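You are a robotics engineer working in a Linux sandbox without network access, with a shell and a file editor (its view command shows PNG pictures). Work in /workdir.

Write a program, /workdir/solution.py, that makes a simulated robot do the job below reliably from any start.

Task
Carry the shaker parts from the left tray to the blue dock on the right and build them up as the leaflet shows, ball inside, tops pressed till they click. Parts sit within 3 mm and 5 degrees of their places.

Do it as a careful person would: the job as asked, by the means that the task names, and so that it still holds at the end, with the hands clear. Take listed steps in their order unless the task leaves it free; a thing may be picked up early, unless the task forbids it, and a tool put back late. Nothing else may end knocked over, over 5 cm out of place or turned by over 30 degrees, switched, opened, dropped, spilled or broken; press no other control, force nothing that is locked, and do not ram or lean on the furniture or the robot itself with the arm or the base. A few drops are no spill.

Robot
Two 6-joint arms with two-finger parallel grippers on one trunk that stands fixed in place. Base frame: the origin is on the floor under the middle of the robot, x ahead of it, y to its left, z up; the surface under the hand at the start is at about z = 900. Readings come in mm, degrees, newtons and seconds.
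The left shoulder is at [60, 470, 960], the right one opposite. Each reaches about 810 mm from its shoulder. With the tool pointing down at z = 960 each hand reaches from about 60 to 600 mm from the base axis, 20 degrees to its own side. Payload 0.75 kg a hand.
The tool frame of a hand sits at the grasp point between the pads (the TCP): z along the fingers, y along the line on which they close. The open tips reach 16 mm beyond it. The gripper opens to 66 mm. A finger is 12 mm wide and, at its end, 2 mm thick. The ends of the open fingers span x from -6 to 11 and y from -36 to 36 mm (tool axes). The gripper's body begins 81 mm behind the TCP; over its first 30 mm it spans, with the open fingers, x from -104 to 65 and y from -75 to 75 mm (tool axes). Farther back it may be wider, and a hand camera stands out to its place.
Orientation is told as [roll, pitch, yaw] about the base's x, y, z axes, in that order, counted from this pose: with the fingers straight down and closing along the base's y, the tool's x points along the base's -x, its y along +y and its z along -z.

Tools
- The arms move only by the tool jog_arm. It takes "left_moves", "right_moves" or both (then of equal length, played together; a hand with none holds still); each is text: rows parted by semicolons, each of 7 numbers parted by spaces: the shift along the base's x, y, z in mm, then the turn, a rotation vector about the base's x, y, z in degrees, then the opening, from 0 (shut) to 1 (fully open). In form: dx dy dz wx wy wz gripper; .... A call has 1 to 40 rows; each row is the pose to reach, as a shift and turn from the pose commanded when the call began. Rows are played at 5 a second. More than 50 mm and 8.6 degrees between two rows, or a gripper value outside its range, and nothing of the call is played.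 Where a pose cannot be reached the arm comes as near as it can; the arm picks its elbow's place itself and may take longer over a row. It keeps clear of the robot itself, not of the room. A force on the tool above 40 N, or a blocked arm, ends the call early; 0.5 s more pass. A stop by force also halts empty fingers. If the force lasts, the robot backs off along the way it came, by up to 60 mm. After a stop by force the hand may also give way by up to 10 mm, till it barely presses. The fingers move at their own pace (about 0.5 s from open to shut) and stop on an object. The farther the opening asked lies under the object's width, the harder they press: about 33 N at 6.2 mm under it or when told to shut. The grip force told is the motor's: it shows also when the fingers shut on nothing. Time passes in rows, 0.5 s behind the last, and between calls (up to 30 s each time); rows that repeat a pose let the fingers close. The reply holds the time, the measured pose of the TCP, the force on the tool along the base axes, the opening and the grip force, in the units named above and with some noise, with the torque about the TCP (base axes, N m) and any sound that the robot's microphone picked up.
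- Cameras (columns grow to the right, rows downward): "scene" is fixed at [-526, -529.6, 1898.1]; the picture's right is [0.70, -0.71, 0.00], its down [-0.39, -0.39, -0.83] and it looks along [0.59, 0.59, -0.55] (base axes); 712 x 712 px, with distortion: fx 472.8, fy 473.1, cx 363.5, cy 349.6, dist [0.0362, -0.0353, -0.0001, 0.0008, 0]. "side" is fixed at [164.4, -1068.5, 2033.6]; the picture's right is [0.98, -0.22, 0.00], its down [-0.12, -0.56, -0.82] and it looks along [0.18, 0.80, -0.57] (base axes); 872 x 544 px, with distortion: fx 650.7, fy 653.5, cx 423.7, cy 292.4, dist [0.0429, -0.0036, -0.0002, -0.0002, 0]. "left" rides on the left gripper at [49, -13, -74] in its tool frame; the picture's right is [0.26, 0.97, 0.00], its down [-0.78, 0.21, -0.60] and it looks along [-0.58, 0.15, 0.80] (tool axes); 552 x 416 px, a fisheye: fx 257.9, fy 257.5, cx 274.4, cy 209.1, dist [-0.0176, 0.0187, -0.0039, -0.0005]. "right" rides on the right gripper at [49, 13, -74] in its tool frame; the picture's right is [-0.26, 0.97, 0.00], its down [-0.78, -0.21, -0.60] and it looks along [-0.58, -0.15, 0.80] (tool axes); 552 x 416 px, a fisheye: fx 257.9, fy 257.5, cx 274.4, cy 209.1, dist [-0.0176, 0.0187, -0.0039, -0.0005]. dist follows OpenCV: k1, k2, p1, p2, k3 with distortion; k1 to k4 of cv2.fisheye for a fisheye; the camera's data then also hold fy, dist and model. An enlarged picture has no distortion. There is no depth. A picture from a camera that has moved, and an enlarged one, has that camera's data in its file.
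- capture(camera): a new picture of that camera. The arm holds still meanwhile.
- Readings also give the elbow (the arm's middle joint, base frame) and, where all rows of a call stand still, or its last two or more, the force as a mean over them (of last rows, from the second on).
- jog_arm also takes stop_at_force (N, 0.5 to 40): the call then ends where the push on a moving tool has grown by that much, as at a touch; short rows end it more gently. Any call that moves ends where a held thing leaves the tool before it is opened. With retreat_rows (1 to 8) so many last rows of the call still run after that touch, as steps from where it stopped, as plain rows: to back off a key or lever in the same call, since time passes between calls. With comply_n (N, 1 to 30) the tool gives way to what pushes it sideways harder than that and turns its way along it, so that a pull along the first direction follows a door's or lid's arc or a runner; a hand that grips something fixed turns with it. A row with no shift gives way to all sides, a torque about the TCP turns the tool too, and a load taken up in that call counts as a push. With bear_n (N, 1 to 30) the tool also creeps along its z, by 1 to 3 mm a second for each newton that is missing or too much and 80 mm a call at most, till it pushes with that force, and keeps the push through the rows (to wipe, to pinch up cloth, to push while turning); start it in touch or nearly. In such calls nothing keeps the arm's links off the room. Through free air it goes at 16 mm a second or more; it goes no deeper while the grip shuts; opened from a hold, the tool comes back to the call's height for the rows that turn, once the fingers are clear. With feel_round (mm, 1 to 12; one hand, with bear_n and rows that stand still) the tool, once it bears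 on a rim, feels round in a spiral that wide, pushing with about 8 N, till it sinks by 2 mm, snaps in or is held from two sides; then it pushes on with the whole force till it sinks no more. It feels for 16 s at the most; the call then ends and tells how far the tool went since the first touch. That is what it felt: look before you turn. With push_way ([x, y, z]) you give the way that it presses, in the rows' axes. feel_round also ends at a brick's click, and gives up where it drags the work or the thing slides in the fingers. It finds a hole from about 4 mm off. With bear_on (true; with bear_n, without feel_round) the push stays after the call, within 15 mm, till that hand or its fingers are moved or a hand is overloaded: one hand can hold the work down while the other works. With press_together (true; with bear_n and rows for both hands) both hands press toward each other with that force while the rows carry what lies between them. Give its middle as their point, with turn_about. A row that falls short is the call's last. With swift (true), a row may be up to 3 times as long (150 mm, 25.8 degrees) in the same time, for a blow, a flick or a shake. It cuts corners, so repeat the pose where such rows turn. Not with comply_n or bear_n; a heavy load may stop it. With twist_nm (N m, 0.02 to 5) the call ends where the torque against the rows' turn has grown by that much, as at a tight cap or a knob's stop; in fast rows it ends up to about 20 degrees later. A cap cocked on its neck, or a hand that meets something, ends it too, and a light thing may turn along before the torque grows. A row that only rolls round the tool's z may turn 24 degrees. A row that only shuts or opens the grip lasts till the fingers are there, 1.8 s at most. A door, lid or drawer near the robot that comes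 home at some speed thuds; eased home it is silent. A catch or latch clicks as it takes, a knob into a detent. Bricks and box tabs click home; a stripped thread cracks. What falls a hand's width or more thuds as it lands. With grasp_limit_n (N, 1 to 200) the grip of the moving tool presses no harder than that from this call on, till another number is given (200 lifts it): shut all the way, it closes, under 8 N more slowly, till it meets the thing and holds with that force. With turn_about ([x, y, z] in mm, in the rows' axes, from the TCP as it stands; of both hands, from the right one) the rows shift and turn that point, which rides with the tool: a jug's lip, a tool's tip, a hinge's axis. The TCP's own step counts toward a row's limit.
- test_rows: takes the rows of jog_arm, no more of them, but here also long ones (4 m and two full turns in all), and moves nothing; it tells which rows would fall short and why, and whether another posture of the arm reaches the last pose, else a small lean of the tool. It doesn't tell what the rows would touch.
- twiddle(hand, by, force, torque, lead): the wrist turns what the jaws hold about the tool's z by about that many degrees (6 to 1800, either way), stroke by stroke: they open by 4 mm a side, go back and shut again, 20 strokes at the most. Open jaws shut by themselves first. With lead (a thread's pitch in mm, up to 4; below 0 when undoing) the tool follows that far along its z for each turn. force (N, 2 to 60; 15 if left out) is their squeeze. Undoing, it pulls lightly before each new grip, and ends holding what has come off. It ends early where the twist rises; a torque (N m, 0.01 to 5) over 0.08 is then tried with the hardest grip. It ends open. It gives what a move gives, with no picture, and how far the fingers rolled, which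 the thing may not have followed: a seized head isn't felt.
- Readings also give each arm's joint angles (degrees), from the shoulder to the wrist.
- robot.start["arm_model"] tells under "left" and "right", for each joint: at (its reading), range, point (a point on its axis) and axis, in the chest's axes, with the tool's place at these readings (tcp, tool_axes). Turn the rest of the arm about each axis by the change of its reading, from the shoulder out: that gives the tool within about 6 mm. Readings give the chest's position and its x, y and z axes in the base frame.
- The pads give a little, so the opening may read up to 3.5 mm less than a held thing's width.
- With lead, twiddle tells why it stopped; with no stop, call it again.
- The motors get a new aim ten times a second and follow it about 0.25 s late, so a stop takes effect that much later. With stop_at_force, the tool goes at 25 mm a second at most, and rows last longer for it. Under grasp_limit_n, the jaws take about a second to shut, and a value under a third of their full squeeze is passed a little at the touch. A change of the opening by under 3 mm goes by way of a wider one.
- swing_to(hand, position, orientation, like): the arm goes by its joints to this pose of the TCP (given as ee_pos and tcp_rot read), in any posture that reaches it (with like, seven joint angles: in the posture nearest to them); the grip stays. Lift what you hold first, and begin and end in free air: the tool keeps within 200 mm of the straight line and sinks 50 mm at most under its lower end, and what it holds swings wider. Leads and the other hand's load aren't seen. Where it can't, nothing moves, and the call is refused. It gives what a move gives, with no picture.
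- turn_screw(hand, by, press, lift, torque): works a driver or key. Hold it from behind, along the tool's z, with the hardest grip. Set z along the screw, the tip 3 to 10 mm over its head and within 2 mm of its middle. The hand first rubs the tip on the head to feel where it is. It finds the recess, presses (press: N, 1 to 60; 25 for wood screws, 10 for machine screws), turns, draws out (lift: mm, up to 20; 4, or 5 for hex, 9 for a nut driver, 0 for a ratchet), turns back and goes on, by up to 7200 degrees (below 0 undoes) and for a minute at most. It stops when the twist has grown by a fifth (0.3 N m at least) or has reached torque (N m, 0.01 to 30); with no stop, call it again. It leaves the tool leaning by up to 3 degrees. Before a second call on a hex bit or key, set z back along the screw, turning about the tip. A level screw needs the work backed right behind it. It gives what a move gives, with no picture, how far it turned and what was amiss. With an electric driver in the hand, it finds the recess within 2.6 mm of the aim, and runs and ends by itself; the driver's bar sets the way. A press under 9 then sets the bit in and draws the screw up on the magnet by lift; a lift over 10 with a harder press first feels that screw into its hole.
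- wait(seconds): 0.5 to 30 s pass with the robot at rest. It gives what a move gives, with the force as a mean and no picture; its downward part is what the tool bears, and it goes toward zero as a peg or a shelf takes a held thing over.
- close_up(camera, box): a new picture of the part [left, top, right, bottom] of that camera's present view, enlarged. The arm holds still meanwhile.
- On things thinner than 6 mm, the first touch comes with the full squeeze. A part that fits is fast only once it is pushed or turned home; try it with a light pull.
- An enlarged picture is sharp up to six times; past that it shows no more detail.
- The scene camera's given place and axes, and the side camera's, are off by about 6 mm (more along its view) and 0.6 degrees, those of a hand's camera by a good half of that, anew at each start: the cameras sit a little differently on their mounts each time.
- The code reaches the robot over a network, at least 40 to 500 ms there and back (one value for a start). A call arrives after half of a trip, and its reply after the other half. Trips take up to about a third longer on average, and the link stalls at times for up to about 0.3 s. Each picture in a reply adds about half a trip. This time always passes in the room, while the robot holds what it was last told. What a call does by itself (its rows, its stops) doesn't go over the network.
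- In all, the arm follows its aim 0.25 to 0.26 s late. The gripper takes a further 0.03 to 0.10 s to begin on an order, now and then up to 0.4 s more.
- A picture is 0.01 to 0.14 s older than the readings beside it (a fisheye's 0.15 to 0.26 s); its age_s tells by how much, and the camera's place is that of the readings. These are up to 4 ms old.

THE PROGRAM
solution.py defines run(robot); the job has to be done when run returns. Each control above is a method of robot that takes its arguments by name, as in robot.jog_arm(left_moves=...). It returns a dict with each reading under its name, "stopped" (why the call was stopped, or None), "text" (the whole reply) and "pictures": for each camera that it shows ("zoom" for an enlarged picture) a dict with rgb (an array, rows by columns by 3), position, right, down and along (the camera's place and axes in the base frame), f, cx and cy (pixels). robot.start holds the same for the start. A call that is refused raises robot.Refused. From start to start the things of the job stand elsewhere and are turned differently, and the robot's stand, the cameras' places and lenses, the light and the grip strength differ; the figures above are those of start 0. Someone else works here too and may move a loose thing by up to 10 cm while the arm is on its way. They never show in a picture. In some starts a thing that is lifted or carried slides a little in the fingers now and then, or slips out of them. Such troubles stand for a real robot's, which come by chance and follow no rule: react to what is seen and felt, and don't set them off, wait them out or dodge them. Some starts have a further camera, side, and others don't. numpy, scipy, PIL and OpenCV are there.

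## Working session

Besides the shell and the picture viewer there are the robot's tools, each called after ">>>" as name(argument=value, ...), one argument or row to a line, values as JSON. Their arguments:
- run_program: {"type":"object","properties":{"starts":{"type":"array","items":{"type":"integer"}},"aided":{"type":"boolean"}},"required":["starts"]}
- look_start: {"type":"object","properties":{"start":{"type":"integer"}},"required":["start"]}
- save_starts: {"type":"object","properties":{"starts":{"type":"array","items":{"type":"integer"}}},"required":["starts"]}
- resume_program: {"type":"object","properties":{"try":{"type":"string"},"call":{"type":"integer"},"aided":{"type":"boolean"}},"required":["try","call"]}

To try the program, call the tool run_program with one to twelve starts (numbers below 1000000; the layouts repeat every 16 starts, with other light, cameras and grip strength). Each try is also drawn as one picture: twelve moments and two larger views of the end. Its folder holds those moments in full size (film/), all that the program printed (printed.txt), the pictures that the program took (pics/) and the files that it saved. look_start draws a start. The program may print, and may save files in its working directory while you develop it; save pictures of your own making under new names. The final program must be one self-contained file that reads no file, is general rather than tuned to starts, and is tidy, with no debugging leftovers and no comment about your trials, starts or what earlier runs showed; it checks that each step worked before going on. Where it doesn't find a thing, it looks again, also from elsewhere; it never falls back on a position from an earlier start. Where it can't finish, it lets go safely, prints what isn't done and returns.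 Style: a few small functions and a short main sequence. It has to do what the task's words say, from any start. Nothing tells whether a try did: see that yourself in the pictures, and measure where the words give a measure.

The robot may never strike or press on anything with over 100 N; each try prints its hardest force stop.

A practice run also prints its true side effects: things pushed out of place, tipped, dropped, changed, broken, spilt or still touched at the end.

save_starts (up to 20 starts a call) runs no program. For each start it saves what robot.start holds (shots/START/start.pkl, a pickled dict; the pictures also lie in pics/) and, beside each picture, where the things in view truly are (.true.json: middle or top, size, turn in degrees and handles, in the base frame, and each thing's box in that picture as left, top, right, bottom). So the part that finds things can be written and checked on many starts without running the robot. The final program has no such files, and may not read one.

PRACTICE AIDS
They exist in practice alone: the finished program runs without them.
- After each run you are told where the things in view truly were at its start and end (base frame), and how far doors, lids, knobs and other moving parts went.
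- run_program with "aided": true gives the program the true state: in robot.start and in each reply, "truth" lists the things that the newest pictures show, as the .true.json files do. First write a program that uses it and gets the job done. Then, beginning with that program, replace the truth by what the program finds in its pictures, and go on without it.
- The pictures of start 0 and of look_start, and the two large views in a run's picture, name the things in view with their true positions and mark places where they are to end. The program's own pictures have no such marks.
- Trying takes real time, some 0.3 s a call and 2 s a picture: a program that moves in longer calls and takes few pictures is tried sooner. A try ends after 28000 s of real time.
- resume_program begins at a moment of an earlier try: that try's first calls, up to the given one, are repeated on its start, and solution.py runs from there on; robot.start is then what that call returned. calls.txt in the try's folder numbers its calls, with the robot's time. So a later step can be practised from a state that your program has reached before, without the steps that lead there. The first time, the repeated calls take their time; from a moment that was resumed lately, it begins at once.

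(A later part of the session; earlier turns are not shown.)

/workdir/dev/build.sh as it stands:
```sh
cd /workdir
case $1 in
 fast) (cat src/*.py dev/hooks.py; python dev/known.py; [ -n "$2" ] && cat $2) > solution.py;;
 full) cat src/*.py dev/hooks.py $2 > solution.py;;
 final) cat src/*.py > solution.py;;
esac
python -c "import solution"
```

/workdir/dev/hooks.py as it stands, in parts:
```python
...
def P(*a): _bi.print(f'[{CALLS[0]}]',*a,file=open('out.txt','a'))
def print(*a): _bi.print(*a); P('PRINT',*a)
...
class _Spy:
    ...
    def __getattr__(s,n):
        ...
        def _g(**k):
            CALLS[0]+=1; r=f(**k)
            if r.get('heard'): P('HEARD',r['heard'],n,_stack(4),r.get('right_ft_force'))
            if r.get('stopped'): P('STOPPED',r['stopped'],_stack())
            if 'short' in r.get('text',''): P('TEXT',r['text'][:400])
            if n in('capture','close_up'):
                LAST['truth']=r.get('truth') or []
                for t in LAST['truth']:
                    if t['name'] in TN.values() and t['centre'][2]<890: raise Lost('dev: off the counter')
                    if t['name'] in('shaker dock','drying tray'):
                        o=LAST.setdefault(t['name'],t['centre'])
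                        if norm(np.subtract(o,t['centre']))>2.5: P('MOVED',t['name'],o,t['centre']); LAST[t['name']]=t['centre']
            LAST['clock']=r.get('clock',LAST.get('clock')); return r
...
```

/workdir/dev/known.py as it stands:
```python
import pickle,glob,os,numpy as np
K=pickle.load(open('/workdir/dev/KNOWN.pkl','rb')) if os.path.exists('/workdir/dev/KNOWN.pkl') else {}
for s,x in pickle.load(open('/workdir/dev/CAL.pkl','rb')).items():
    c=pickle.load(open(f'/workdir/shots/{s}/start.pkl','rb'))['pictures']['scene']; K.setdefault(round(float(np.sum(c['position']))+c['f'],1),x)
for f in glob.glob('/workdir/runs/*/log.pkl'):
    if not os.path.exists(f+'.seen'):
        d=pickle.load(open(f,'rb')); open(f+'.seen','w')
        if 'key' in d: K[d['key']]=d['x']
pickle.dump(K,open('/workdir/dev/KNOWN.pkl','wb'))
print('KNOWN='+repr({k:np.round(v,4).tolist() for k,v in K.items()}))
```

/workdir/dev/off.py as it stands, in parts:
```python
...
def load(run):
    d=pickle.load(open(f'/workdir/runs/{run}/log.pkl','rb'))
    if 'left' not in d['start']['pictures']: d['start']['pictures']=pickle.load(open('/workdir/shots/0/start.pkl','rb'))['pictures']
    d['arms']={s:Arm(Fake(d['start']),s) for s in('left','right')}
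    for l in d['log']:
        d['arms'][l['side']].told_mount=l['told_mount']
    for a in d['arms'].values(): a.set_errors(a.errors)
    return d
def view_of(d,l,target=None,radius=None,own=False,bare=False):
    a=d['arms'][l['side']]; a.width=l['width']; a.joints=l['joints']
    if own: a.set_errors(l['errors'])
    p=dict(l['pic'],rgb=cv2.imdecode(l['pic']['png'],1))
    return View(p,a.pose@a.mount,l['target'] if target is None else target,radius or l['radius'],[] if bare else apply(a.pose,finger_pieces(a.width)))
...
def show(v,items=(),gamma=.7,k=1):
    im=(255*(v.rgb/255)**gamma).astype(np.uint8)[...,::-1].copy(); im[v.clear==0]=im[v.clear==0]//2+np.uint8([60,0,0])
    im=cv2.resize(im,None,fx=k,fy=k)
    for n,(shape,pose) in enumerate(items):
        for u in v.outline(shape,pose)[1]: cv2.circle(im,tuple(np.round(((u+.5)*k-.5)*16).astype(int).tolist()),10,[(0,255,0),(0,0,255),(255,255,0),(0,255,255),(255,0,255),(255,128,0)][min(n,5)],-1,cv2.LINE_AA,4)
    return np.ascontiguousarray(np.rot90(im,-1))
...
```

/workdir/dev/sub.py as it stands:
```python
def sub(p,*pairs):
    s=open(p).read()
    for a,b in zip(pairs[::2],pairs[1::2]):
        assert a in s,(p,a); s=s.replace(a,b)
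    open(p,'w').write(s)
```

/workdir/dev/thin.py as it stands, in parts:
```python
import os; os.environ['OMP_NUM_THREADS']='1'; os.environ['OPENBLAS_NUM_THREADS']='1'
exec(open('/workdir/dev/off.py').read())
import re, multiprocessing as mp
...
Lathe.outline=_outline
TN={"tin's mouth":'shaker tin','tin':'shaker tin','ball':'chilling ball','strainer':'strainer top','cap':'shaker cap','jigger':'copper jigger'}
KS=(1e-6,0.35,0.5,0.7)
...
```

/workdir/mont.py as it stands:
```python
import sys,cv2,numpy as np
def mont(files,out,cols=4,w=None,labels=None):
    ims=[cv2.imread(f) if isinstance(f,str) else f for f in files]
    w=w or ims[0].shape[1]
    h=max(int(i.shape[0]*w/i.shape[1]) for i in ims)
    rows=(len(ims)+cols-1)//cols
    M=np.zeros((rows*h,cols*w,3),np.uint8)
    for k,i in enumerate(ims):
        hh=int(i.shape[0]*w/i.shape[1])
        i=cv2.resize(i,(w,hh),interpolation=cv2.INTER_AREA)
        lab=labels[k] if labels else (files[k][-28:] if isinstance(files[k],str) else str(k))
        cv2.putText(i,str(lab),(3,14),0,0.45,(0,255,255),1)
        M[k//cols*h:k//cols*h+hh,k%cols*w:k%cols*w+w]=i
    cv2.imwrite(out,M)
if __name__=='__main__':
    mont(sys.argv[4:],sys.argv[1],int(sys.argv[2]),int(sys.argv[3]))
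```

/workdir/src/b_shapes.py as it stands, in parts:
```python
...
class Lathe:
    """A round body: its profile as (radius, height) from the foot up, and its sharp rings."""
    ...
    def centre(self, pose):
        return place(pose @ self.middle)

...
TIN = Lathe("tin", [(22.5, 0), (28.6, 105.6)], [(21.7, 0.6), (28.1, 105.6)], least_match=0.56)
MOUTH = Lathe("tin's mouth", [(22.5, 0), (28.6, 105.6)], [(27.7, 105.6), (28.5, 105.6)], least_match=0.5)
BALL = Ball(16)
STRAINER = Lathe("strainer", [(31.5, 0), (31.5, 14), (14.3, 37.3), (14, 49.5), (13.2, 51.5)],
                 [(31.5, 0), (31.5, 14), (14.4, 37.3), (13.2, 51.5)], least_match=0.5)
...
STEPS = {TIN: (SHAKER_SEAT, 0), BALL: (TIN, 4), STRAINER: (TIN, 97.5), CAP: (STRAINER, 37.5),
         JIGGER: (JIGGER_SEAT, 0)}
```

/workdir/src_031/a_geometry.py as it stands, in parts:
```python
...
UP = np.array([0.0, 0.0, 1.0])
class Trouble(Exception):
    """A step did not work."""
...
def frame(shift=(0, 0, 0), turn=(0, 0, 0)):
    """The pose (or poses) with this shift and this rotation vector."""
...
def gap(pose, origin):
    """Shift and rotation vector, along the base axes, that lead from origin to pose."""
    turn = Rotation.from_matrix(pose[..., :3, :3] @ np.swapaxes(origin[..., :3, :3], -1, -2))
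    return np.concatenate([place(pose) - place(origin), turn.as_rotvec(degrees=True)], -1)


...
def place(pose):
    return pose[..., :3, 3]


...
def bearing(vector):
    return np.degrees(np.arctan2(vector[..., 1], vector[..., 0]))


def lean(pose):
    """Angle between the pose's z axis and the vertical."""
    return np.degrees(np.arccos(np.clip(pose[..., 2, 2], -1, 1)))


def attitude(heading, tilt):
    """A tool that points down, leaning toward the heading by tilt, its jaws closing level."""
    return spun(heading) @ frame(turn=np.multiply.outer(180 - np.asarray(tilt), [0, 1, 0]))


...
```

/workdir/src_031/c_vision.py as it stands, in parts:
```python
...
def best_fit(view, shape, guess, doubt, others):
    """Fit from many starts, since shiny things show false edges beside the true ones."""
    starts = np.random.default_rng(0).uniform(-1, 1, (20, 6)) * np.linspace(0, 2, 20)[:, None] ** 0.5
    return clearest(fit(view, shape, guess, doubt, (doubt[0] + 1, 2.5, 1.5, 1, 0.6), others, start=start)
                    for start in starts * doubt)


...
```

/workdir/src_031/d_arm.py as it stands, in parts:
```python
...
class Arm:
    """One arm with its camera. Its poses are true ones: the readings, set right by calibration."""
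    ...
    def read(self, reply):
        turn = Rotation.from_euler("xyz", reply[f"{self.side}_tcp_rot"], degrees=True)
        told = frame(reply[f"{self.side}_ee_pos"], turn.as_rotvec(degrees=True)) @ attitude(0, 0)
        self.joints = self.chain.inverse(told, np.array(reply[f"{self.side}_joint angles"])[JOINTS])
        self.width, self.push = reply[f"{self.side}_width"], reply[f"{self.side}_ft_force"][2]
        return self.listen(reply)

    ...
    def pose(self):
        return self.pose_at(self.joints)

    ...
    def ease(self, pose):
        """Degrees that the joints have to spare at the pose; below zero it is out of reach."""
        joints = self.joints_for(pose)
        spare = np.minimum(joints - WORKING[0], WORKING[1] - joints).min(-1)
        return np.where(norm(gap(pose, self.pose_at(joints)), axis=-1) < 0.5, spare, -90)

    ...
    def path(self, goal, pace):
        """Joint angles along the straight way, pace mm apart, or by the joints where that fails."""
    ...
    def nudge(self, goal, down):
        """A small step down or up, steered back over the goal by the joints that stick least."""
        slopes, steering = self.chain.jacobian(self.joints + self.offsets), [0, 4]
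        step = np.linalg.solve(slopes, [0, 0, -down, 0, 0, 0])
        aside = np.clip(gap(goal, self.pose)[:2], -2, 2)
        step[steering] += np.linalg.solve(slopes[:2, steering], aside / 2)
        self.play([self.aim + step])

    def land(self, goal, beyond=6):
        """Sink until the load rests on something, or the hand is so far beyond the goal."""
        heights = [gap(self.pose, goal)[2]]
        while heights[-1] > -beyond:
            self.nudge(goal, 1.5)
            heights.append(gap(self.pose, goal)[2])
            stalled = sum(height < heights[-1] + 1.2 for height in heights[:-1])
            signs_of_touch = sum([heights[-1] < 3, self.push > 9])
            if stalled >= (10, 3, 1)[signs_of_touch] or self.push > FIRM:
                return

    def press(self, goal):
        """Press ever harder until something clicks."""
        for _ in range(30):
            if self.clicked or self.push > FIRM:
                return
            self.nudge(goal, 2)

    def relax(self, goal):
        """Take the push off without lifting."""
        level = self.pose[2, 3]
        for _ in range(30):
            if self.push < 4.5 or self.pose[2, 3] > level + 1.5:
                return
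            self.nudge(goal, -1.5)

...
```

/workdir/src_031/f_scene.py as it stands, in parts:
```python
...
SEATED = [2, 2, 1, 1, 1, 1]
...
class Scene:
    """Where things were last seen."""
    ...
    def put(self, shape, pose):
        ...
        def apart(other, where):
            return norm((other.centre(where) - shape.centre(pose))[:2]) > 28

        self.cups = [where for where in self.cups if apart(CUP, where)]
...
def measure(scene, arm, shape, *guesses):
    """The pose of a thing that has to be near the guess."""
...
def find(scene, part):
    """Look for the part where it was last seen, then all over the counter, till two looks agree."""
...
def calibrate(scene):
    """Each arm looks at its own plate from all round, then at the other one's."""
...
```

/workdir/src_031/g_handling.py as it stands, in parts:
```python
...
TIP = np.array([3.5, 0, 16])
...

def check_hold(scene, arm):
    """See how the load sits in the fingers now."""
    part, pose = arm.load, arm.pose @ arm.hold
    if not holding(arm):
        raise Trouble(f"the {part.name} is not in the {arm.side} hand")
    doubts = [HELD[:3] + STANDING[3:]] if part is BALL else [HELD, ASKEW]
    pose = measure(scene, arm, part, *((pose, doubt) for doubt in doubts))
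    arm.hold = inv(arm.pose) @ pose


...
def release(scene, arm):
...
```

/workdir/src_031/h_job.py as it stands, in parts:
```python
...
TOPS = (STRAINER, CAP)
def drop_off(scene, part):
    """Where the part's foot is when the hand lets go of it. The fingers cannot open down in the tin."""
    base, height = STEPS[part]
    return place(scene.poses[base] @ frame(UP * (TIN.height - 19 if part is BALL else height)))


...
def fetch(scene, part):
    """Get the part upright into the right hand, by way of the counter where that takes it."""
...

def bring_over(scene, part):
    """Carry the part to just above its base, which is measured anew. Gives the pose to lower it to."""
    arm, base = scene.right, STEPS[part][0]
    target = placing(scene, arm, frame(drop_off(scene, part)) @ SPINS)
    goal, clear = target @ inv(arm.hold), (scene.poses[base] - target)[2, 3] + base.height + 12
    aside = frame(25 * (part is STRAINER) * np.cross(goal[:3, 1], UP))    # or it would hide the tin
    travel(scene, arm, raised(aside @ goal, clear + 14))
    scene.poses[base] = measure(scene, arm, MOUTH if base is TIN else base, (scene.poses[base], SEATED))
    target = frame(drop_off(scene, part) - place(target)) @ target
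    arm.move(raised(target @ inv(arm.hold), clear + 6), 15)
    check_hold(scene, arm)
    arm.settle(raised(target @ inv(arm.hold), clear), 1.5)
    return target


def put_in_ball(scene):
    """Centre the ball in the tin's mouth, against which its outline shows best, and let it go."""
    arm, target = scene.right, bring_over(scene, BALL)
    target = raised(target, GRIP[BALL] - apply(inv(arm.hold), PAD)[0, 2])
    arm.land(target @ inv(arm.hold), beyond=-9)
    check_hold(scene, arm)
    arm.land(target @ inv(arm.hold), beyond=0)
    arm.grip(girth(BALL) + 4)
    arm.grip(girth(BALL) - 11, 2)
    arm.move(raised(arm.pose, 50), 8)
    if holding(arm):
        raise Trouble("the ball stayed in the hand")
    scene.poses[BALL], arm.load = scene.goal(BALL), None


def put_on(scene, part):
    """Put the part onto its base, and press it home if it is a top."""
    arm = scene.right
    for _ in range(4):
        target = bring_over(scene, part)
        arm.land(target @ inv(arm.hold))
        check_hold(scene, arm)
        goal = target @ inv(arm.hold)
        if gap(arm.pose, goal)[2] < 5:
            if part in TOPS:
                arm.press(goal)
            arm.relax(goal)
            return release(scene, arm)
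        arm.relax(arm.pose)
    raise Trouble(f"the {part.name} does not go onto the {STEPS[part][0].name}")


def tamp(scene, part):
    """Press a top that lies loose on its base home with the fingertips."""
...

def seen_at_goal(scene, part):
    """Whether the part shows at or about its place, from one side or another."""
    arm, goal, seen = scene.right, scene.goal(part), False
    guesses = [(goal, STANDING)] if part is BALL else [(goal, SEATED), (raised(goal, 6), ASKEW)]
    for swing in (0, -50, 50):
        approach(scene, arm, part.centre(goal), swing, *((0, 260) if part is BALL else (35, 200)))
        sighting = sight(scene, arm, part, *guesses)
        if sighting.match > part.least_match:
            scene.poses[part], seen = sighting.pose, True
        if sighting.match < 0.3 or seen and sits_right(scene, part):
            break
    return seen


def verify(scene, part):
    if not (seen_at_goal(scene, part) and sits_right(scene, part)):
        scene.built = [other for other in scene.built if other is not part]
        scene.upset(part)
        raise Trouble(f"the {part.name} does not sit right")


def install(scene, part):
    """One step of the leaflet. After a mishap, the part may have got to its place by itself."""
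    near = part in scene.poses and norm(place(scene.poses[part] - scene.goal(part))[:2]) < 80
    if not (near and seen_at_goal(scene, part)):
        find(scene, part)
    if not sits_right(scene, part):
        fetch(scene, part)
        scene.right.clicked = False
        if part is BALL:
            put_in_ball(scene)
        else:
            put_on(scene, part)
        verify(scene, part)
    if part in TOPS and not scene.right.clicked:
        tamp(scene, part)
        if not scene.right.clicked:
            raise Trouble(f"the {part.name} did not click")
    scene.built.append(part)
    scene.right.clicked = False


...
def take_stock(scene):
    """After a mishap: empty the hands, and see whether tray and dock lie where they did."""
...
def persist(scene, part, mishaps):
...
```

View /workdir/v/a.png

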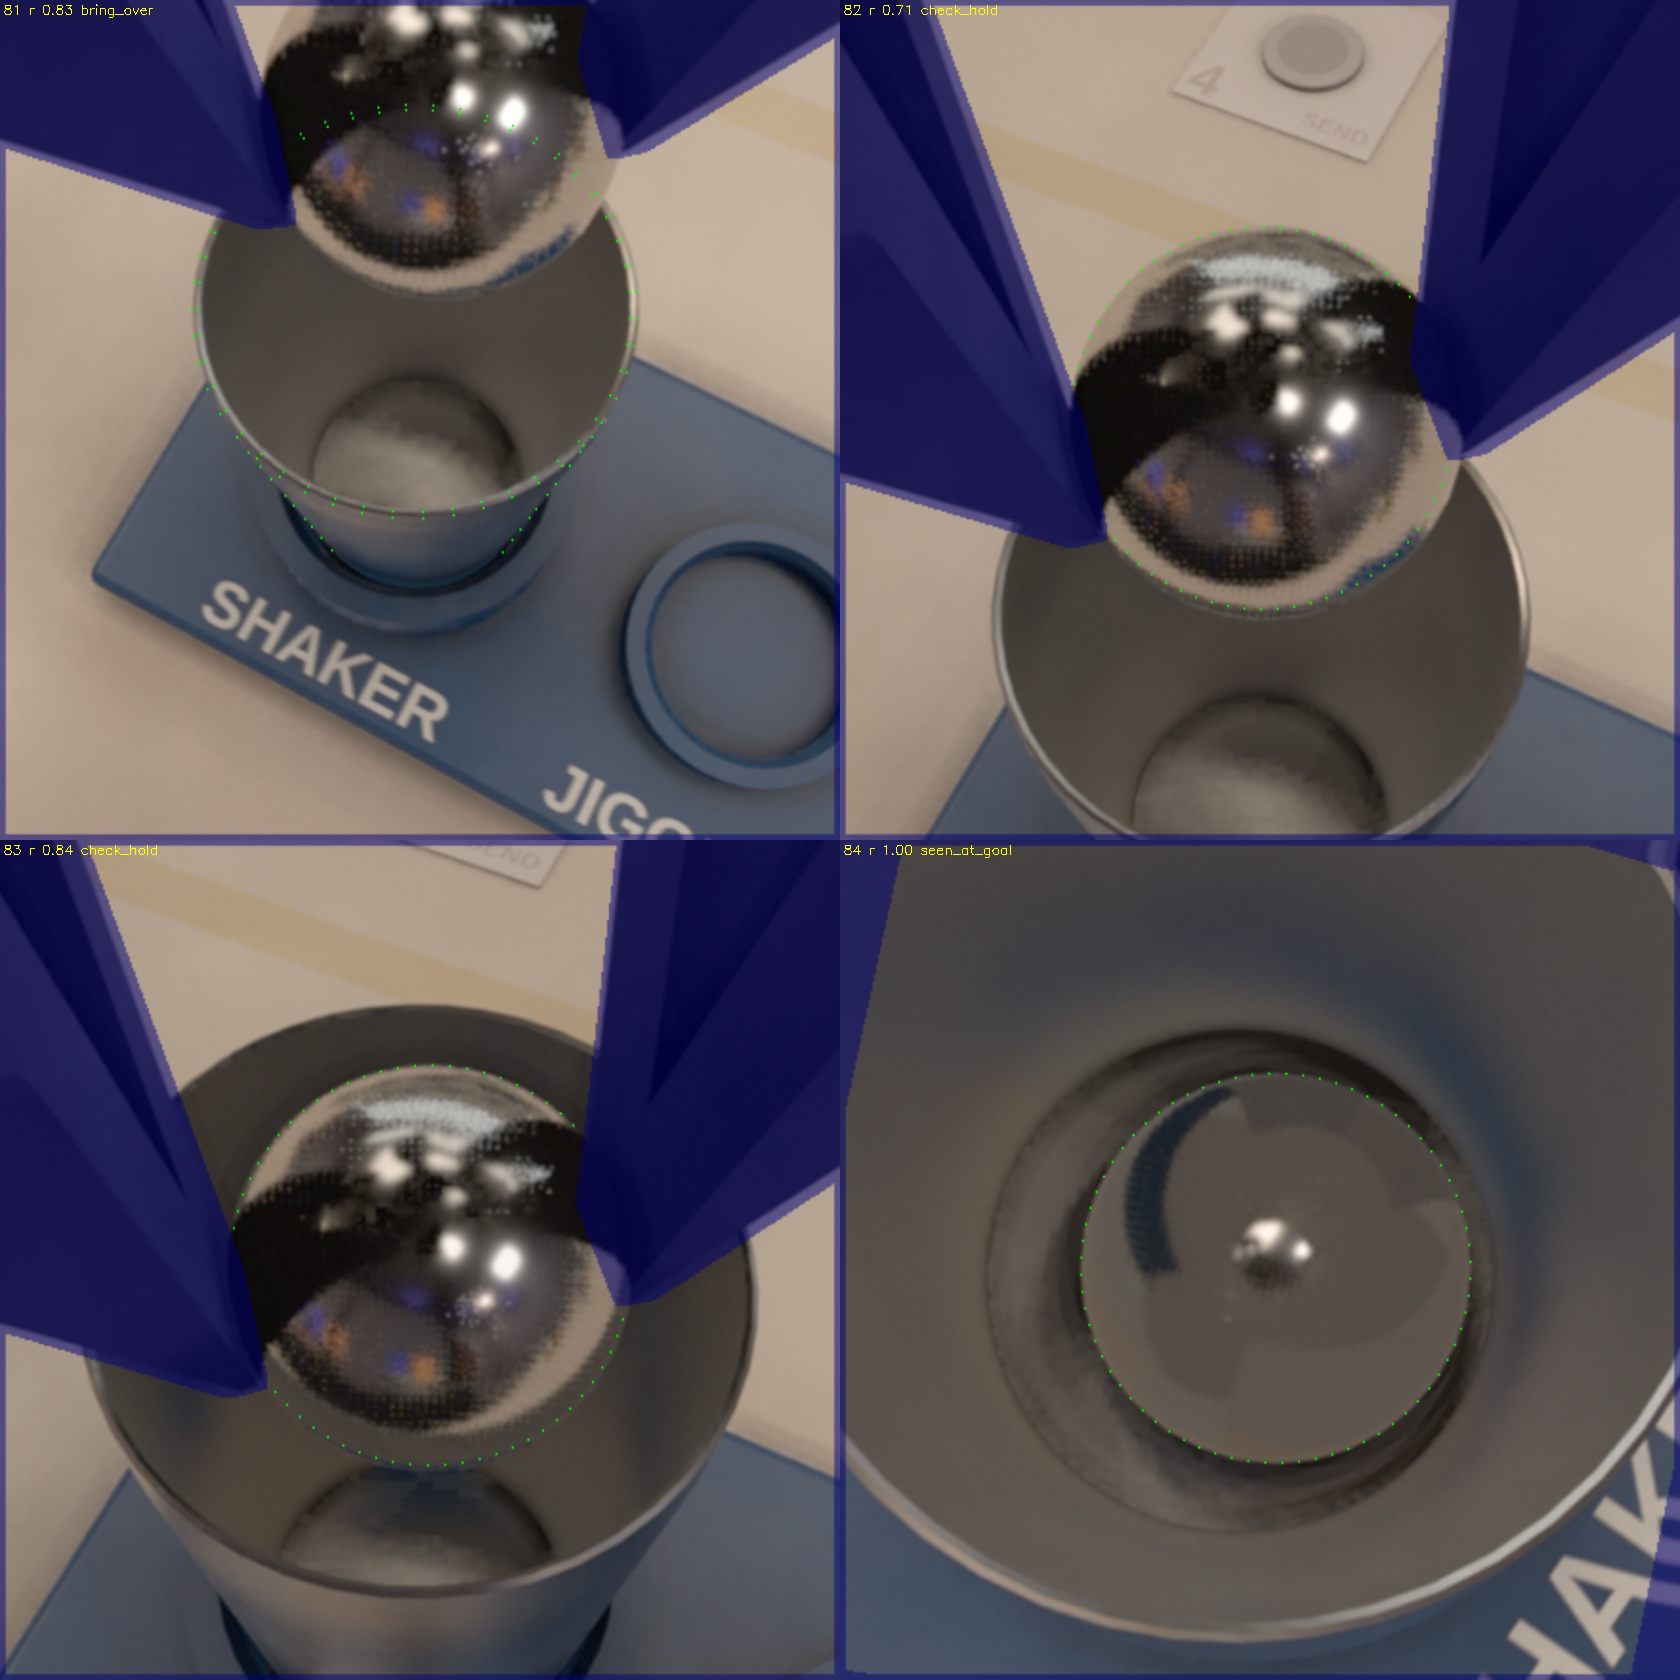

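```bash
cd /workdir && cat > dev/ball3.py <<'E'
"""ball offset from the seat after drop, after strainer landing, after strainer, after cap landing, after cap; lean of the held top on landing"""
exec(open('/workdir/dev/off.py').read())
import re
for run in sorted(os.listdir('runs')):
    if not re.match(sys.argv[1],run) or not os.path.exists(f'runs/{run}/log.pkl'): continue
    d=pickle.load(open(f'runs/{run}/log.pkl','rb')); row={}; dock=None; ball=None
    for l in d['log']:
        for t in l['truth'] or []:
            if t['name']=='shaker dock': dock=np.array(t['centre'][:2])+(0,32)
        b=[t['centre'] for t in l['truth'] or [] if t['name']=='chilling ball']
        if not l.get('items'): continue
        n,p=l['items'][0]; st=l['stack']
        key=None
        if 'seen_at_goal' in st and n in('ball','strainer','cap'): key=n[0].upper()
        elif 'check_hold' in st and st[st.index('check_hold')+1]=='put_on' and n in('strainer','cap'): key=n[0]
        if key:
            row[key]=(('%d,%d'%tuple(b[0][:2]-dock)) if b and dock is not None else '?')+(' (%.1f,%.1f)'%tuple(np.degrees(p[:2,2])) if key.islower() else '')
    print(f'{run:16s}',*[f'{k}:{v:{17 if k.islower() else 7}s}' for k,v in row.items()])
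E
python dev/ball3.py '0(2[04678]|3[01])'
```

```text
020_start10      B:0,0     s:1,0 (-0.7,-0.1)   S:2,0     c:2,0 (-1.0,-0.2)   C:2,0    
020_start11      B:-1,0    s:4,4 (0.3,-0.0)    S:2,-2    c:3,-3 (-0.8,-0.9)  C:3,-3   
020_start12      B:-3,-1   s:-3,-1 (-0.3,-0.4) S:-3,-1   c:-3,-1 (-0.8,-0.1) C:-3,-2  
020_start14      B:0,0     s:0,0 (-0.2,-0.2)   S:-1,0    c:-1,0 (-1.1,-0.9)  C:-1,0   
020_start15      B:-2,4    s:-2,5 (-1.7,-0.6)  S:-1,4    c:-1,4 (-0.6,0.0)   C:-1,5   
020_start8       B:-1,0    s:0,0 (0.8,0.4)     S:0,1     c:2,0 (-0.5,-0.9)   C:2,0    
024_start320     B:0,0     s:0,0 (-0.1,-0.1)   S:0,1     c:1,2 (-1.0,-0.4)   C:1,2    
024_start321     B:0,0     s:0,0 (-0.3,-0.3)   S:1,1     c:1,1 (0.1,-0.2)    C:1,1    
024_start322     B:-1,-1   s:-1,0 (-0.4,-0.4)  S:-1,0    c:-1,0 (3.3,0.2)    C:-2,0   
024_start323     B:-1,0    s:3,4 (0.3,-0.2)    S:3,4     c:3,4 (0.1,-0.1)    C:3,4    
024_start324     B:0,3     s:0,3 (-0.5,-0.3)   S:-1,4    c:0,4 (-0.0,-0.0)   C:0,3    
024_start325     B:0,-1    s:0,-1 (-0.4,0.1)   S:-1,-1   c:0,-1 (-0.6,-0.8)  C:0,-1   
024_start326     B:-1,-1   s:0,-1 (0.7,-0.2)   S:0,-1    c:0,-1 (-0.8,-0.4)  C:0,-1   
024_start327     B:-1,-1   s:-1,-1 (0.0,-0.0)  S:-2,-1   c:-2,-2 (-0.4,-0.4) C:-1,-2  
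026_start328     B:1,-2    s:1,-2 (0.1,0.0)    S:1,-1    c:1,-1 (-0.8,-0.1)  C:1,-1   
027_start329     B:1,-1    s:1,-1 (-0.4,-1.8)  S:1,-1    c:1,-1 (-1.1,-0.6)  C:1,-2   
027_start330     B:-2,2    s:-2,2 (0.7,-0.2)   S:-2,2    c:-1,2 (-0.7,-0.1)  C:-1,2   
027_start331     B:-2,0    s:-1,0 (0.0,-1.0)   S:-1,1    c:0,0 (-0.2,0.2)    C:0,0    
027_start332     B:-1,-1   s:-3,-1 (1.9,0.7)   S:-3,-1   c:-3,-1 (-0.3,-0.0) C:-3,-1  
027_start333     B:0,0     s:0,0 (-0.1,-0.0)   S:0,0     c:0,0 (-0.0,-0.2)   C:0,0    
027_start334     B:0,0     s:0,0 (0.2,-0.4)    S:0,0     c:1,-1 (-1.3,-1.0)  C:0,-1   
027_start335     B:1,-1    s:1,-1 (-1.9,-0.1)  S:1,-1    c:1,-1 (-0.3,-0.7)  C:1,-1   
028_start15     
028_start320    
028_start323     B:-1,-1  
028_start332     B:-1,0   
030_start11      B:1,0     s:1,0 (0.1,-0.6)    S:0,0     c:1,0 (2.0,0.4)     C:1,0    
030_start330     B:1,0     s:2,1 (0.7,-0.0)    S:2,1     c:1,1 (0.3,-0.1)    C:1,1    
031_start4800    B:0,1     s:0,2 (0.1,-0.6)    S:0,2     c:0,2 (-1.2,-0.7)   C:0,2    
031_start4801    B:0,1     s:0,1 (-0.4,0.0)    S:-1,1    c:-1,0 (-0.8,-0.3)  C:-1,0   
031_start4802    B:-2,-1   s:-2,-2 (-0.2,-0.6) S:-3,-1   c:-3,-2 (0.1,-0.7)  C:-3,-2  
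031_start4803    B:0,0     s:0,0 (0.5,-0.1)    S:0,1     c:0,1 (-1.5,-0.5)   C:1,1    
031_start4804    B:0,0     s:0,1 (-0.4,-0.1)   S:0,1     c:0,1 (-0.3,-0.1)   C:0,1    
031_start4805    B:1,0     s:1,0 (-0.5,-0.1)   S:2,0     c:2,0 (-1.3,-1.3)   C:2,0    
031_start4806    B:1,0     s:1,0 (0.3,-0.7)    S:2,-4    c:2,-4 (-0.2,-0.3)  C:2,-4   
031_start4807    B:0,0    
031_start4812    B:1,1     s:1,1 (-0.5,-0.2)   S:0,1     c:0,1 (3.1,1.7)     C:-1,1   
031_start4815    B:0,0     s:1,0 (-0.6,-0.2)   S:0,1     c:0,1 (-1.4,-0.3)   C:0,1    
```

```bash
cd /workdir && cat dev/expball.py; cat dev/exp9.py; ls runs | tail -30; ls runs/031_start4806; cat runs/031_start4806/printed.txt | tail
```

```text
# ======== development: how the ball falls and rolls
def TT(arm):
    r=arm.robot.close_up(camera=arm.side,box=[176,108,376,308]); t={o['name']:o for o in r['truth']}
    return [(t[n]['centre'],t[n]['tilt'],t[n]['yaw']) for n in('chilling ball','shaker tin','strainer top') if n in t and t[n]['centre'][1]<0]
def drops(scene):
    arm=scene.right; find(scene,BALL); shift(scene,BALL)
    spot=scene.lane(0,-170)
    for k in range(20):
        cost,grasp=plan(scene,arm,BALL,frame(spot+82*UP)@SPINS); pick(scene,arm,BALL,grasp)
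        target=placing(scene,arm,frame(spot+82*UP)@SPINS); goal=target@inv(arm.hold)
        travel(scene,arm,raised(goal,20)); arm.settle(raised(goal,5),2); arm.land(goal,beyond=0)
        check_hold(scene,arm); before=arm.pose@arm.hold; p0=arm.pose; t0=[t['centre'] for t in LAST['truth'] if t['name']=='chilling ball']; h=BALL.centre(arm.hold); w=arm.width
        m=k%4
        if m==0: arm.grip(36,6)
        if m==1: arm.grip(38,1)
        if m==2: arm.grip(29,3); arm.rest(); check_hold_=arm.width; arm.grip(38,1)
        if m==3: arm.grip(36,30)
        arm.load=None; arm.rest(); p1=arm.pose
        guess=frame([*place(before)[:2],COUNTER]); s=sight(scene,arm,BALL,(guess,STANDING)); t1=[(t['centre'],t['tilt']) for t in LAST['truth'] if t['name']=='chilling ball']
        P('DROP',m,'hold',h,'w',w,'hand',gap(p1,p0)[:3],'ball',(BALL.centre(s.pose)-BALL.centre(before)),'%.2f'%s.match,'true',np.subtract(t1[0][0],t0[0]) if t0 and t1 else None,t1 and t1[0][1],'y axis',p0[:2,1])
        scene.poses[BALL]=s.pose
        if s.match<0.6: find(scene,BALL)
def landings(scene,mishaps):
    arm=scene.right
    for part in(TIN,BALL): persist(scene,part,mishaps)
    find(scene,STRAINER); fetch(scene,STRAINER)
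    def down(goal):
        while gap(arm.pose,goal)[2]>2.5 and arm.push<9:
            arm.nudge(goal,1.5)
            if gap(arm.pose,goal)[2]<11: P('STEP',gap(arm.pose,goal)[:3],arm.push,*TT(arm))
    for off in [(0,0),(1,0),(-1,0),(0,1),(0,-1),(2,0),(-2,0),(0,2),(0,-2),(0,0)]:
        target=bring_over(scene,STRAINER); goal=frame((*off,0))@target@inv(arm.hold); P('TRIAL',off); down(goal); arm.relax(goal)
    for way in [(1,0,0),(0,1,0)]:
        for s in [*np.arange(.5,4,.5),*np.arange(3,-4,-.5),*np.arange(-3,.1,.5)]:
            for _ in range(2): arm.nudge(frame(np.multiply(way,s))@goal,np.clip(gap(arm.pose,goal)[2]-3,-.5,.5))
            P('SIDE',gap(arm.pose,goal)[:3],arm.push,*TT(arm))
def _run(robot):
    scene, mishaps = Scene(Arm(robot,'left'), Arm(robot,'right')), (Trouble, robot.Refused); calibrate(scene)
    if OUT['key'] in DROPKEYS: drops(scene)
    else: landings(scene,mishaps)
DROPKEYS=(1622.3,1401.0)
def desc(arm,goal,mode,step,gain):
    out=[]
    for k in range(45):
        miss=gap(goal,arm.pose); out.append(np.r_[-miss,F(arm)[2]])
        if miss[2]>0: break
        J=arm.chain.jacobian(arm.joints+arm.offsets)
        if mode=='A': dq=np.linalg.solve(J,np.r_[gain*miss[:2],-step,.5*miss[3:]])
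        else:
            dq=np.linalg.solve(J,[0,0,-step,0,0,0]); js={'B':[0,4],'C':[3,4]}[mode]
            dq[js]+=gain*np.linalg.solve(J[:2][:,js],miss[:2])
        arm.play([arm.aim+dq])
    return np.array(out)
def run(robot):
  s=STARTS[tuple(np.round(next(t['centre'] for t in robot.start['truth'] if t['name']=='shaker tin')[:2]).astype(int))]
  res=[]
  try:
    L,R=Arm(robot,'left'),Arm(robot,'right')
    sc,G=preset(L,R,s,robot.start['truth'])
    for a in(L,R): park(sc,a)
    mid=apply(G,np.array([[DK[s][0]-70,-60,920.]]))[0]; seat=place(sc.plates[DOCK]@frame((*SHAKER_SEAT,113)))
    for n,(arm,part,foot) in enumerate([(R,STRAINER,seat),(R,JIGGER,seat-UP*80),(L,CAP,mid)]):
        c,(g,)=plan(sc,arm,part,foot)
        travel(sc,arm,raised(g,40))
        for rep in range(2):
          for mode in(('A',1.5,.7),('B',1.5,.5),('B',2.5,.5),('C',2.5,.5),('A',2.5,.4)):
            arm.move(moved(g,[-60,0,30,0,0,0])); arm.move(raised(g,38)); arm.settle(raised(g,26),1.5)
            res.append((n,mode,desc(arm,g,*mode)))
        if n: park(sc,arm)
  finally: save(robot,res=res)
025_start331
025_start332
025_start333
025_start334
025_start335
026_start328
027_start329
027_start330
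027_start331
027_start332
027_start333
027_start334
027_start335
028_start15
028_start320
028_start323
028_start332
029_start323
030_start11
030_start330
031_start4800
031_start4801
031_start4802
031_start4803
031_start4804
031_start4805
031_start4806
031_start4807
031_start4812
031_start4815
calls.txt
film
film.png
log.pkl
out.txt
pics
printed.txt
solution.py
Mishap: the right arm was stopped: stopped in row 11 (right hand): the held thing left the tool; the commanded pose is now the measured one.
Mishap: the tin does not show where it was expected.
Mishap: the tin is not in the right hand.
Mishap: the right arm was stopped: stopped in row 1 (right hand): the held thing left the tool; the commanded pose is now the measured one.
Mishap: the left arm was stopped: stopped in row 7 (left hand): the held thing left the tool; the commanded pose is now the measured one.
The shaker is built.
```

```bash
cd /workdir && cat > dev/ball4.py <<'E'
"""mouth measured high vs low, ball at release, and where it ended relative to the tin's floor"""
exec(open('/workdir/dev/off.py').read())
import re
FLOOR=Lathe('floor',[(21.0,0),(21.0,0.2)],[(21.0,0.2)])
ims=[]
for run in sorted(os.listdir('runs')):
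    if not re.match(sys.argv[1],run) or not os.path.exists(f'runs/{run}/log.pkl'): continue
    d=load(run); L=d['log']
    for i,l in enumerate(L):
        st=l['stack']
        if 'check_hold' in st and st[st.index('check_hold')+1]=='put_in_ball' and i+1<len(L):
            high=[m for m in L[:i] if m.get('items') and m['items'][0][0]=="tin's mouth" and 'bring_over' in m['stack']][-1]['items'][0][1]
            ball=l['items'][0][1]
            v=view_of(d,l,place(high)+100*UP,42,own=True)
            s=best_fit(v,MOUTH,high,SEATED,[(BALL,ball)])
            top=lambda p:place(p@frame(105.6*UP))
            rel=[p for p in d['plays'] if p['call']>l['call'] and p['stack'][0]=='grip'][0]
            at=BALL.centre(rel['pose']@inv(l['pose'])@ball)
            e=[m for m in L[i:] if 'seen_at_goal' in m['stack']][0]; end=e['items'][0][1]; v2=view_of(d,e,own=True)
            f=best_fit(v2,FLOOR,frame(place(high)+4*UP),[2,2,8,.1,.1,.1],[])
            # both projected to the ball's depth
            print(f'{run:14s} low-high',(top(s.pose)-top(high)),'%.2f'%s.match,' release-high',(at-top(high))[:2],'release-low',(at-top(s.pose))[:2],'end-foot',(place(end)-place(high))[:2],'end-release',(place(end)-at)[:2],'lean',np.degrees(high[:2,2]),np.degrees(s.pose[:2,2]),'hold',BALL.centre(inv(l['pose'])@ball))
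            ims+=[show(v,[(MOUTH,s.pose),(BALL,ball)]),show(v2,[(BALL,end)])]
os.system('rm -f v/*.png'); mont(ims,'v/a.png',6,280,['']*len(ims))
E
python dev/ball4.py '03[01]'
```

```text
030_start11    low-high [ 0.15 -0.3   0.14] 0.86  release-high [-0.5  -0.45] release-low [-0.64 -0.15] end-foot [0.82 0.04] end-release [ 0.92 -0.16] lean [0.21 0.35] [0.33 0.12] hold [2.61 0.11 9.12]
030_start11    low-high [ 0.18 -0.31  0.5 ] 0.82  release-high [-0.35 -0.38] release-low [-0.52 -0.07] end-foot [0.82 0.04] end-release [ 0.77 -0.22] lean [0.21 0.35] [0.31 0.21] hold [2.45 0.09 9.56]
030_start330   low-high [-0.12 -0.17  0.41] 0.83  release-high [ 0.72 -0.49] release-low [ 0.84 -0.31] end-foot [ 1.82 -0.21] end-release [0.21 0.09] lean [0.48 0.1 ] [ 0.5  -0.07] hold [ 4.31 -0.04 14.74]
030_start330   low-high [-0.01 -0.04  0.28] 0.76  release-high [ 0.64 -0.46] release-low [ 0.64 -0.42] end-foot [ 1.82 -0.21] end-release [0.3  0.06] lean [0.48 0.1 ] [0.51 0.04] hold [ 4.37 -0.01 14.55]
031_start4800  low-high [-0.1  -0.39 -0.31] 0.87  release-high [-0.09  0.55] release-low [0.01 0.93] end-foot [1.29 1.3 ] end-release [0.67 0.19] lean [0.39 0.31] [0.48 0.04] hold [ 3.69  0.05 10.31]
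031_start4801  low-high [ 0.01 -0.02  0.17] 0.93  release-high [0.65 0.15] release-low [0.64 0.17] end-foot [1.42 0.22] end-release [-0.12 -0.33] lean [0.48 0.21] [0.54 0.1 ] hold [ 2.24 -0.02 11.79]
031_start4802  low-high [ 0.47 -0.11  0.52] 0.80  release-high [-0.52 -0.59] release-low [-0.99 -0.48] end-foot [-1.48 -0.23] end-release [-1.42 -0.47] lean [0.25 0.45] [0.32 0.17] hold [ 3.15 -0.29 12.79]
031_start4803  low-high [-0.   -0.01  0.58] 0.83  release-high [ 0.21 -0.37] release-low [ 0.21 -0.37] end-foot [0.35 0.55] end-release [-0.26  0.86] lean [0.22 0.04] [ 0.28 -0.02] hold [ 2.6  -0.19 10.78]
031_start4804  low-high [ 0.03  0.01 -0.03] 0.96  release-high [-0.14  0.09] release-low [-0.16  0.08] end-foot [1.4  0.19] end-release [ 0.38 -0.03] lean [0.63 0.07] [0.81 0.07] hold [ 2.8   0.05 10.78]
031_start4805  low-high [-0.72 -0.26  0.79] 0.78  release-high [-0.15  0.21] release-low [0.57 0.48] end-foot [ 0.09 -0.59] end-release [-0.09  0.5 ] lean [ 0.18 -0.71] [-0.05 -0.68] hold [ 4.42  0.02 13.81]
031_start4806  low-high [-0.12 -0.44  0.35] 0.74  release-high [-0.12 -0.05] release-low [0.   0.39] end-foot [1.37 0.9 ] end-release [0.4  0.15] lean [0.59 0.43] [0.41 0.09] hold [ 4.41  0.17 11.45]
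031_start4807  low-high [0.   0.21 0.09] 0.86  release-high [-0.26 -0.76] release-low [-0.26 -0.97] end-foot [0.66 0.91] end-release [0.39 1.32] lean [0.29 0.19] [0.37 0.15] hold [ 5.48 -0.09 13.52]
031_start4812  low-high [ 0.26 -0.03  0.36] 0.77  release-high [0.03 0.04] release-low [-0.22  0.08] end-foot [1.31 0.54] end-release [0.98 0.49] lean [0.16 0.  ] [0.28 0.1 ] hold [ 3.96 -0.12 10.98]
031_start4815  low-high [-0.6  -0.37  0.15] 0.72  release-high [-0.4   0.14] release-low [0.2 0.5] end-foot [0.94 1.  ] end-release [0.16 0.1 ] lean [0.64 0.41] [0.52 0.24] hold [ 2.93 -0.12  9.68]
```

View /workdir/v/a.png

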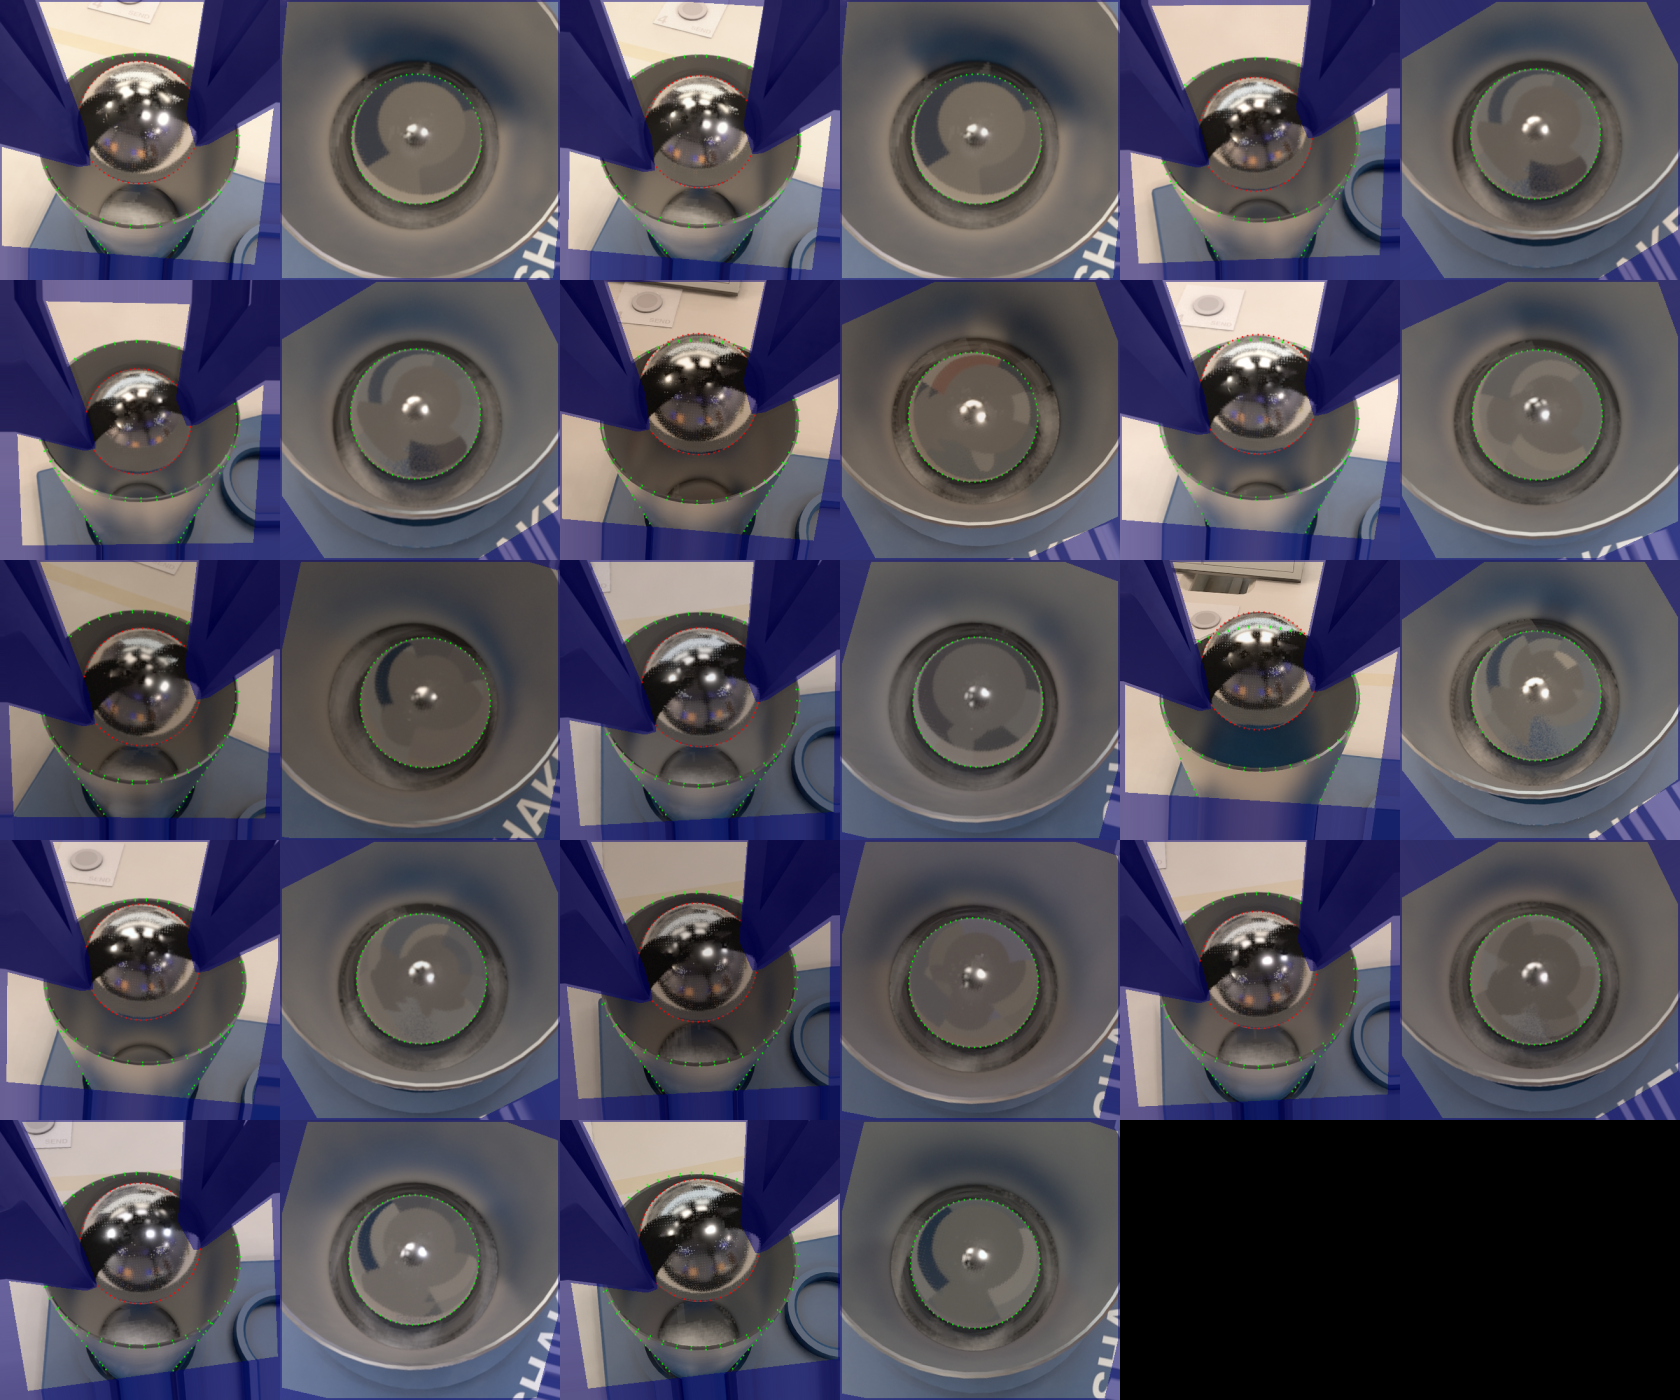

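```bash
cd /workdir && python - <<'E'
import sys; sys.path.insert(0,'dev')
from sub import sub
sub('src/d_arm.py','''    def land(self, goal, beyond=6):''','''    def centre(self, goal):
        """Steer out the last tenths of a millimetre."""
        for _ in range(10):
            if norm(gap(goal, self.pose)[:2]) < 0.3:
                return
            self.nudge(goal, 0)

    def land(self, goal, beyond=6):''')
sub('src/h_job.py','''def bring_over(scene, part):
    """Carry the part to just above its base, which is measured anew. Gives the pose to lower it to."""
''','''def aim_anew(scene, part, target):
    """The part's target pose, shifted to where its base shows now."""
    base, before = STEPS[part][0], drop_off(scene, part)
    shape = MOUTH if base is TIN else base
    scene.poses[base] = measure(scene, scene.right, shape, (scene.poses[base], SEATED))
    return frame(drop_off(scene, part) - before) @ target


def bring_over(scene, part):
    """Carry the part to just above its base. Gives the pose to lower it to."""
''','''    scene.poses[base] = measure(scene, arm, MOUTH if base is TIN else base, (scene.poses[base], SEATED))
    target = frame(drop_off(scene, part) - place(target)) @ target
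''','''    target = aim_anew(scene, part, target)
''','''    check_hold(scene, arm)
    arm.land(target @ inv(arm.hold), beyond=0)
''','''    check_hold(scene, arm)
    goal = aim_anew(scene, BALL, target) @ inv(arm.hold)
    arm.land(goal, beyond=0)
    arm.centre(goal)
''','''    """Put the part onto its base, and press it home if it is a top."""
    arm = scene.right
    for _ in range(4):
        target = bring_over(scene, part)
        arm.land(target @ inv(arm.hold))
        check_hold(scene, arm)
        goal = target @ inv(arm.hold)
        if gap(arm.pose, goal)[2] < 5:
            if part in TOPS:
                arm.press(goal)
            arm.relax(goal)
            return release(scene, arm)
''','''    """Put the part onto its base. A top slides the last bit by itself, so as not to tilt the tin."""
    arm = scene.right
    for _ in range(4):
        target = bring_over(scene, part)
        arm.land(target @ inv(arm.hold), beyond=-3.5 if part in TOPS else 6)
        check_hold(scene, arm)
        goal = target @ inv(arm.hold)
        if gap(arm.pose, goal)[2] < 5:
            arm.relax(goal)
            return release(scene, arm)
''','''            raise Trouble(f"the {part.name} did not click")
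''','''            raise Trouble(f"the {part.name} did not click")
        verify(scene, part)
''')
sub('src/f_scene.py','''            return norm((other.centre(where) - shape.centre(pose))[:2]) > 28
''','''            least = max(28, 0.85 * (other.radii[0] + shape.radii[0]))
            return norm((other.centre(where) - shape.centre(pose))[:2]) > least
''')
E
cat > /tmp/t4.py <<'E'
exec(open('/workdir/dev/off.py').read())
d=load('031_start4807'); a=d['arms']['right']
for x in (370,420,470):
  for y in (-238,-338,-438):
    o=[]
    for z in (1065,1074+30):
      for tilt in (0,10):
        top=np.array([x,y,z]); o.append(a.ease(frame(top) @ attitude(bearing(top - a.shoulder), tilt) @ frame(-TIP)))
    print(x,y,np.array(o))
E
python /tmp/t4.py; grep -l "tamp" runs/*/out.txt; grep -h "shaker dock" shots/*/pics/*scene*.true.json | head -0; python - <<'E'
import json,glob
s=set()
for f in glob.glob('/workdir/shots/*/pics/*.true.json'):
    for t in json.load(open(f))['things']:
        if t['name']=='shaker dock': s.add(tuple(t['centre'][:2]))
print(sorted(s))
E
```

```text
370 -238 [26.34 38.66 18.33 30.97]
370 -338 [28.54 31.39 20.89 32.06]
370 -438 [28.99 26.64 21.44 27.44]
420 -238 [22.98 36.64 14.25 28.64]
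420 -338 [26.57 38.79 18.61 31.12]
420 -438 [27.7  35.98 19.92 31.75]
470 -238 [17.04 32.98  5.22 24.18]
470 -338 [22.73 36.48 13.93 28.45]
470 -438 [24.59 37.64 16.24 29.79]
runs/019_start7/out.txt
[(370.0, -470.0), (370.0, -370.0), (370.0, -320.0), (370.0, -270.0), (420.0, -420.0), (420.0, -370.0), (470.0, -320.0)]
```

```bash
cd /workdir && cat > dev/exptamp.py <<'E'


# ======== development: loose tops and tamping
def TT(arm):
    r=arm.robot.close_up(camera=arm.side,box=[176,108,376,308]); t={o['name']:o for o in r['truth']}
    return [(n[-4:],t[n]['centre'],t[n]['tilt']) for n in('chilling ball','shaker tin','strainer top','shaker cap') if n in t and t[n]['centre'][1]<0]
def _run(robot):
    scene, mishaps = Scene(Arm(robot,'left'), Arm(robot,'right')), (Trouble, robot.Refused); calibrate(scene); arm=scene.right
    for part in(TIN,BALL): persist(scene,part,mishaps)
    for part in TOPS:
        try:
            find(scene,part)
            for k in range(4):
                fetch(scene,part); P('EXP picked',*TT(arm)); put_on(scene,part); P('EXP put',*TT(arm)); verify(scene,part); P('EXP gap',gap(scene.poses[part],scene.goal(part))[:3],lean(scene.poses[part]))
        except mishaps as e: print(e); take_stock(scene)
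        persist(scene,part,mishaps); P('EXP clicked',*TT(arm))
        globals()['FIRM']=16
        for k in range(2):
            tamp(scene,part); P('EXP tamped',*TT(arm))
        globals()['FIRM']=33
E
bash dev/build.sh fast dev/exptamp.py
```

```text
(no output)
```

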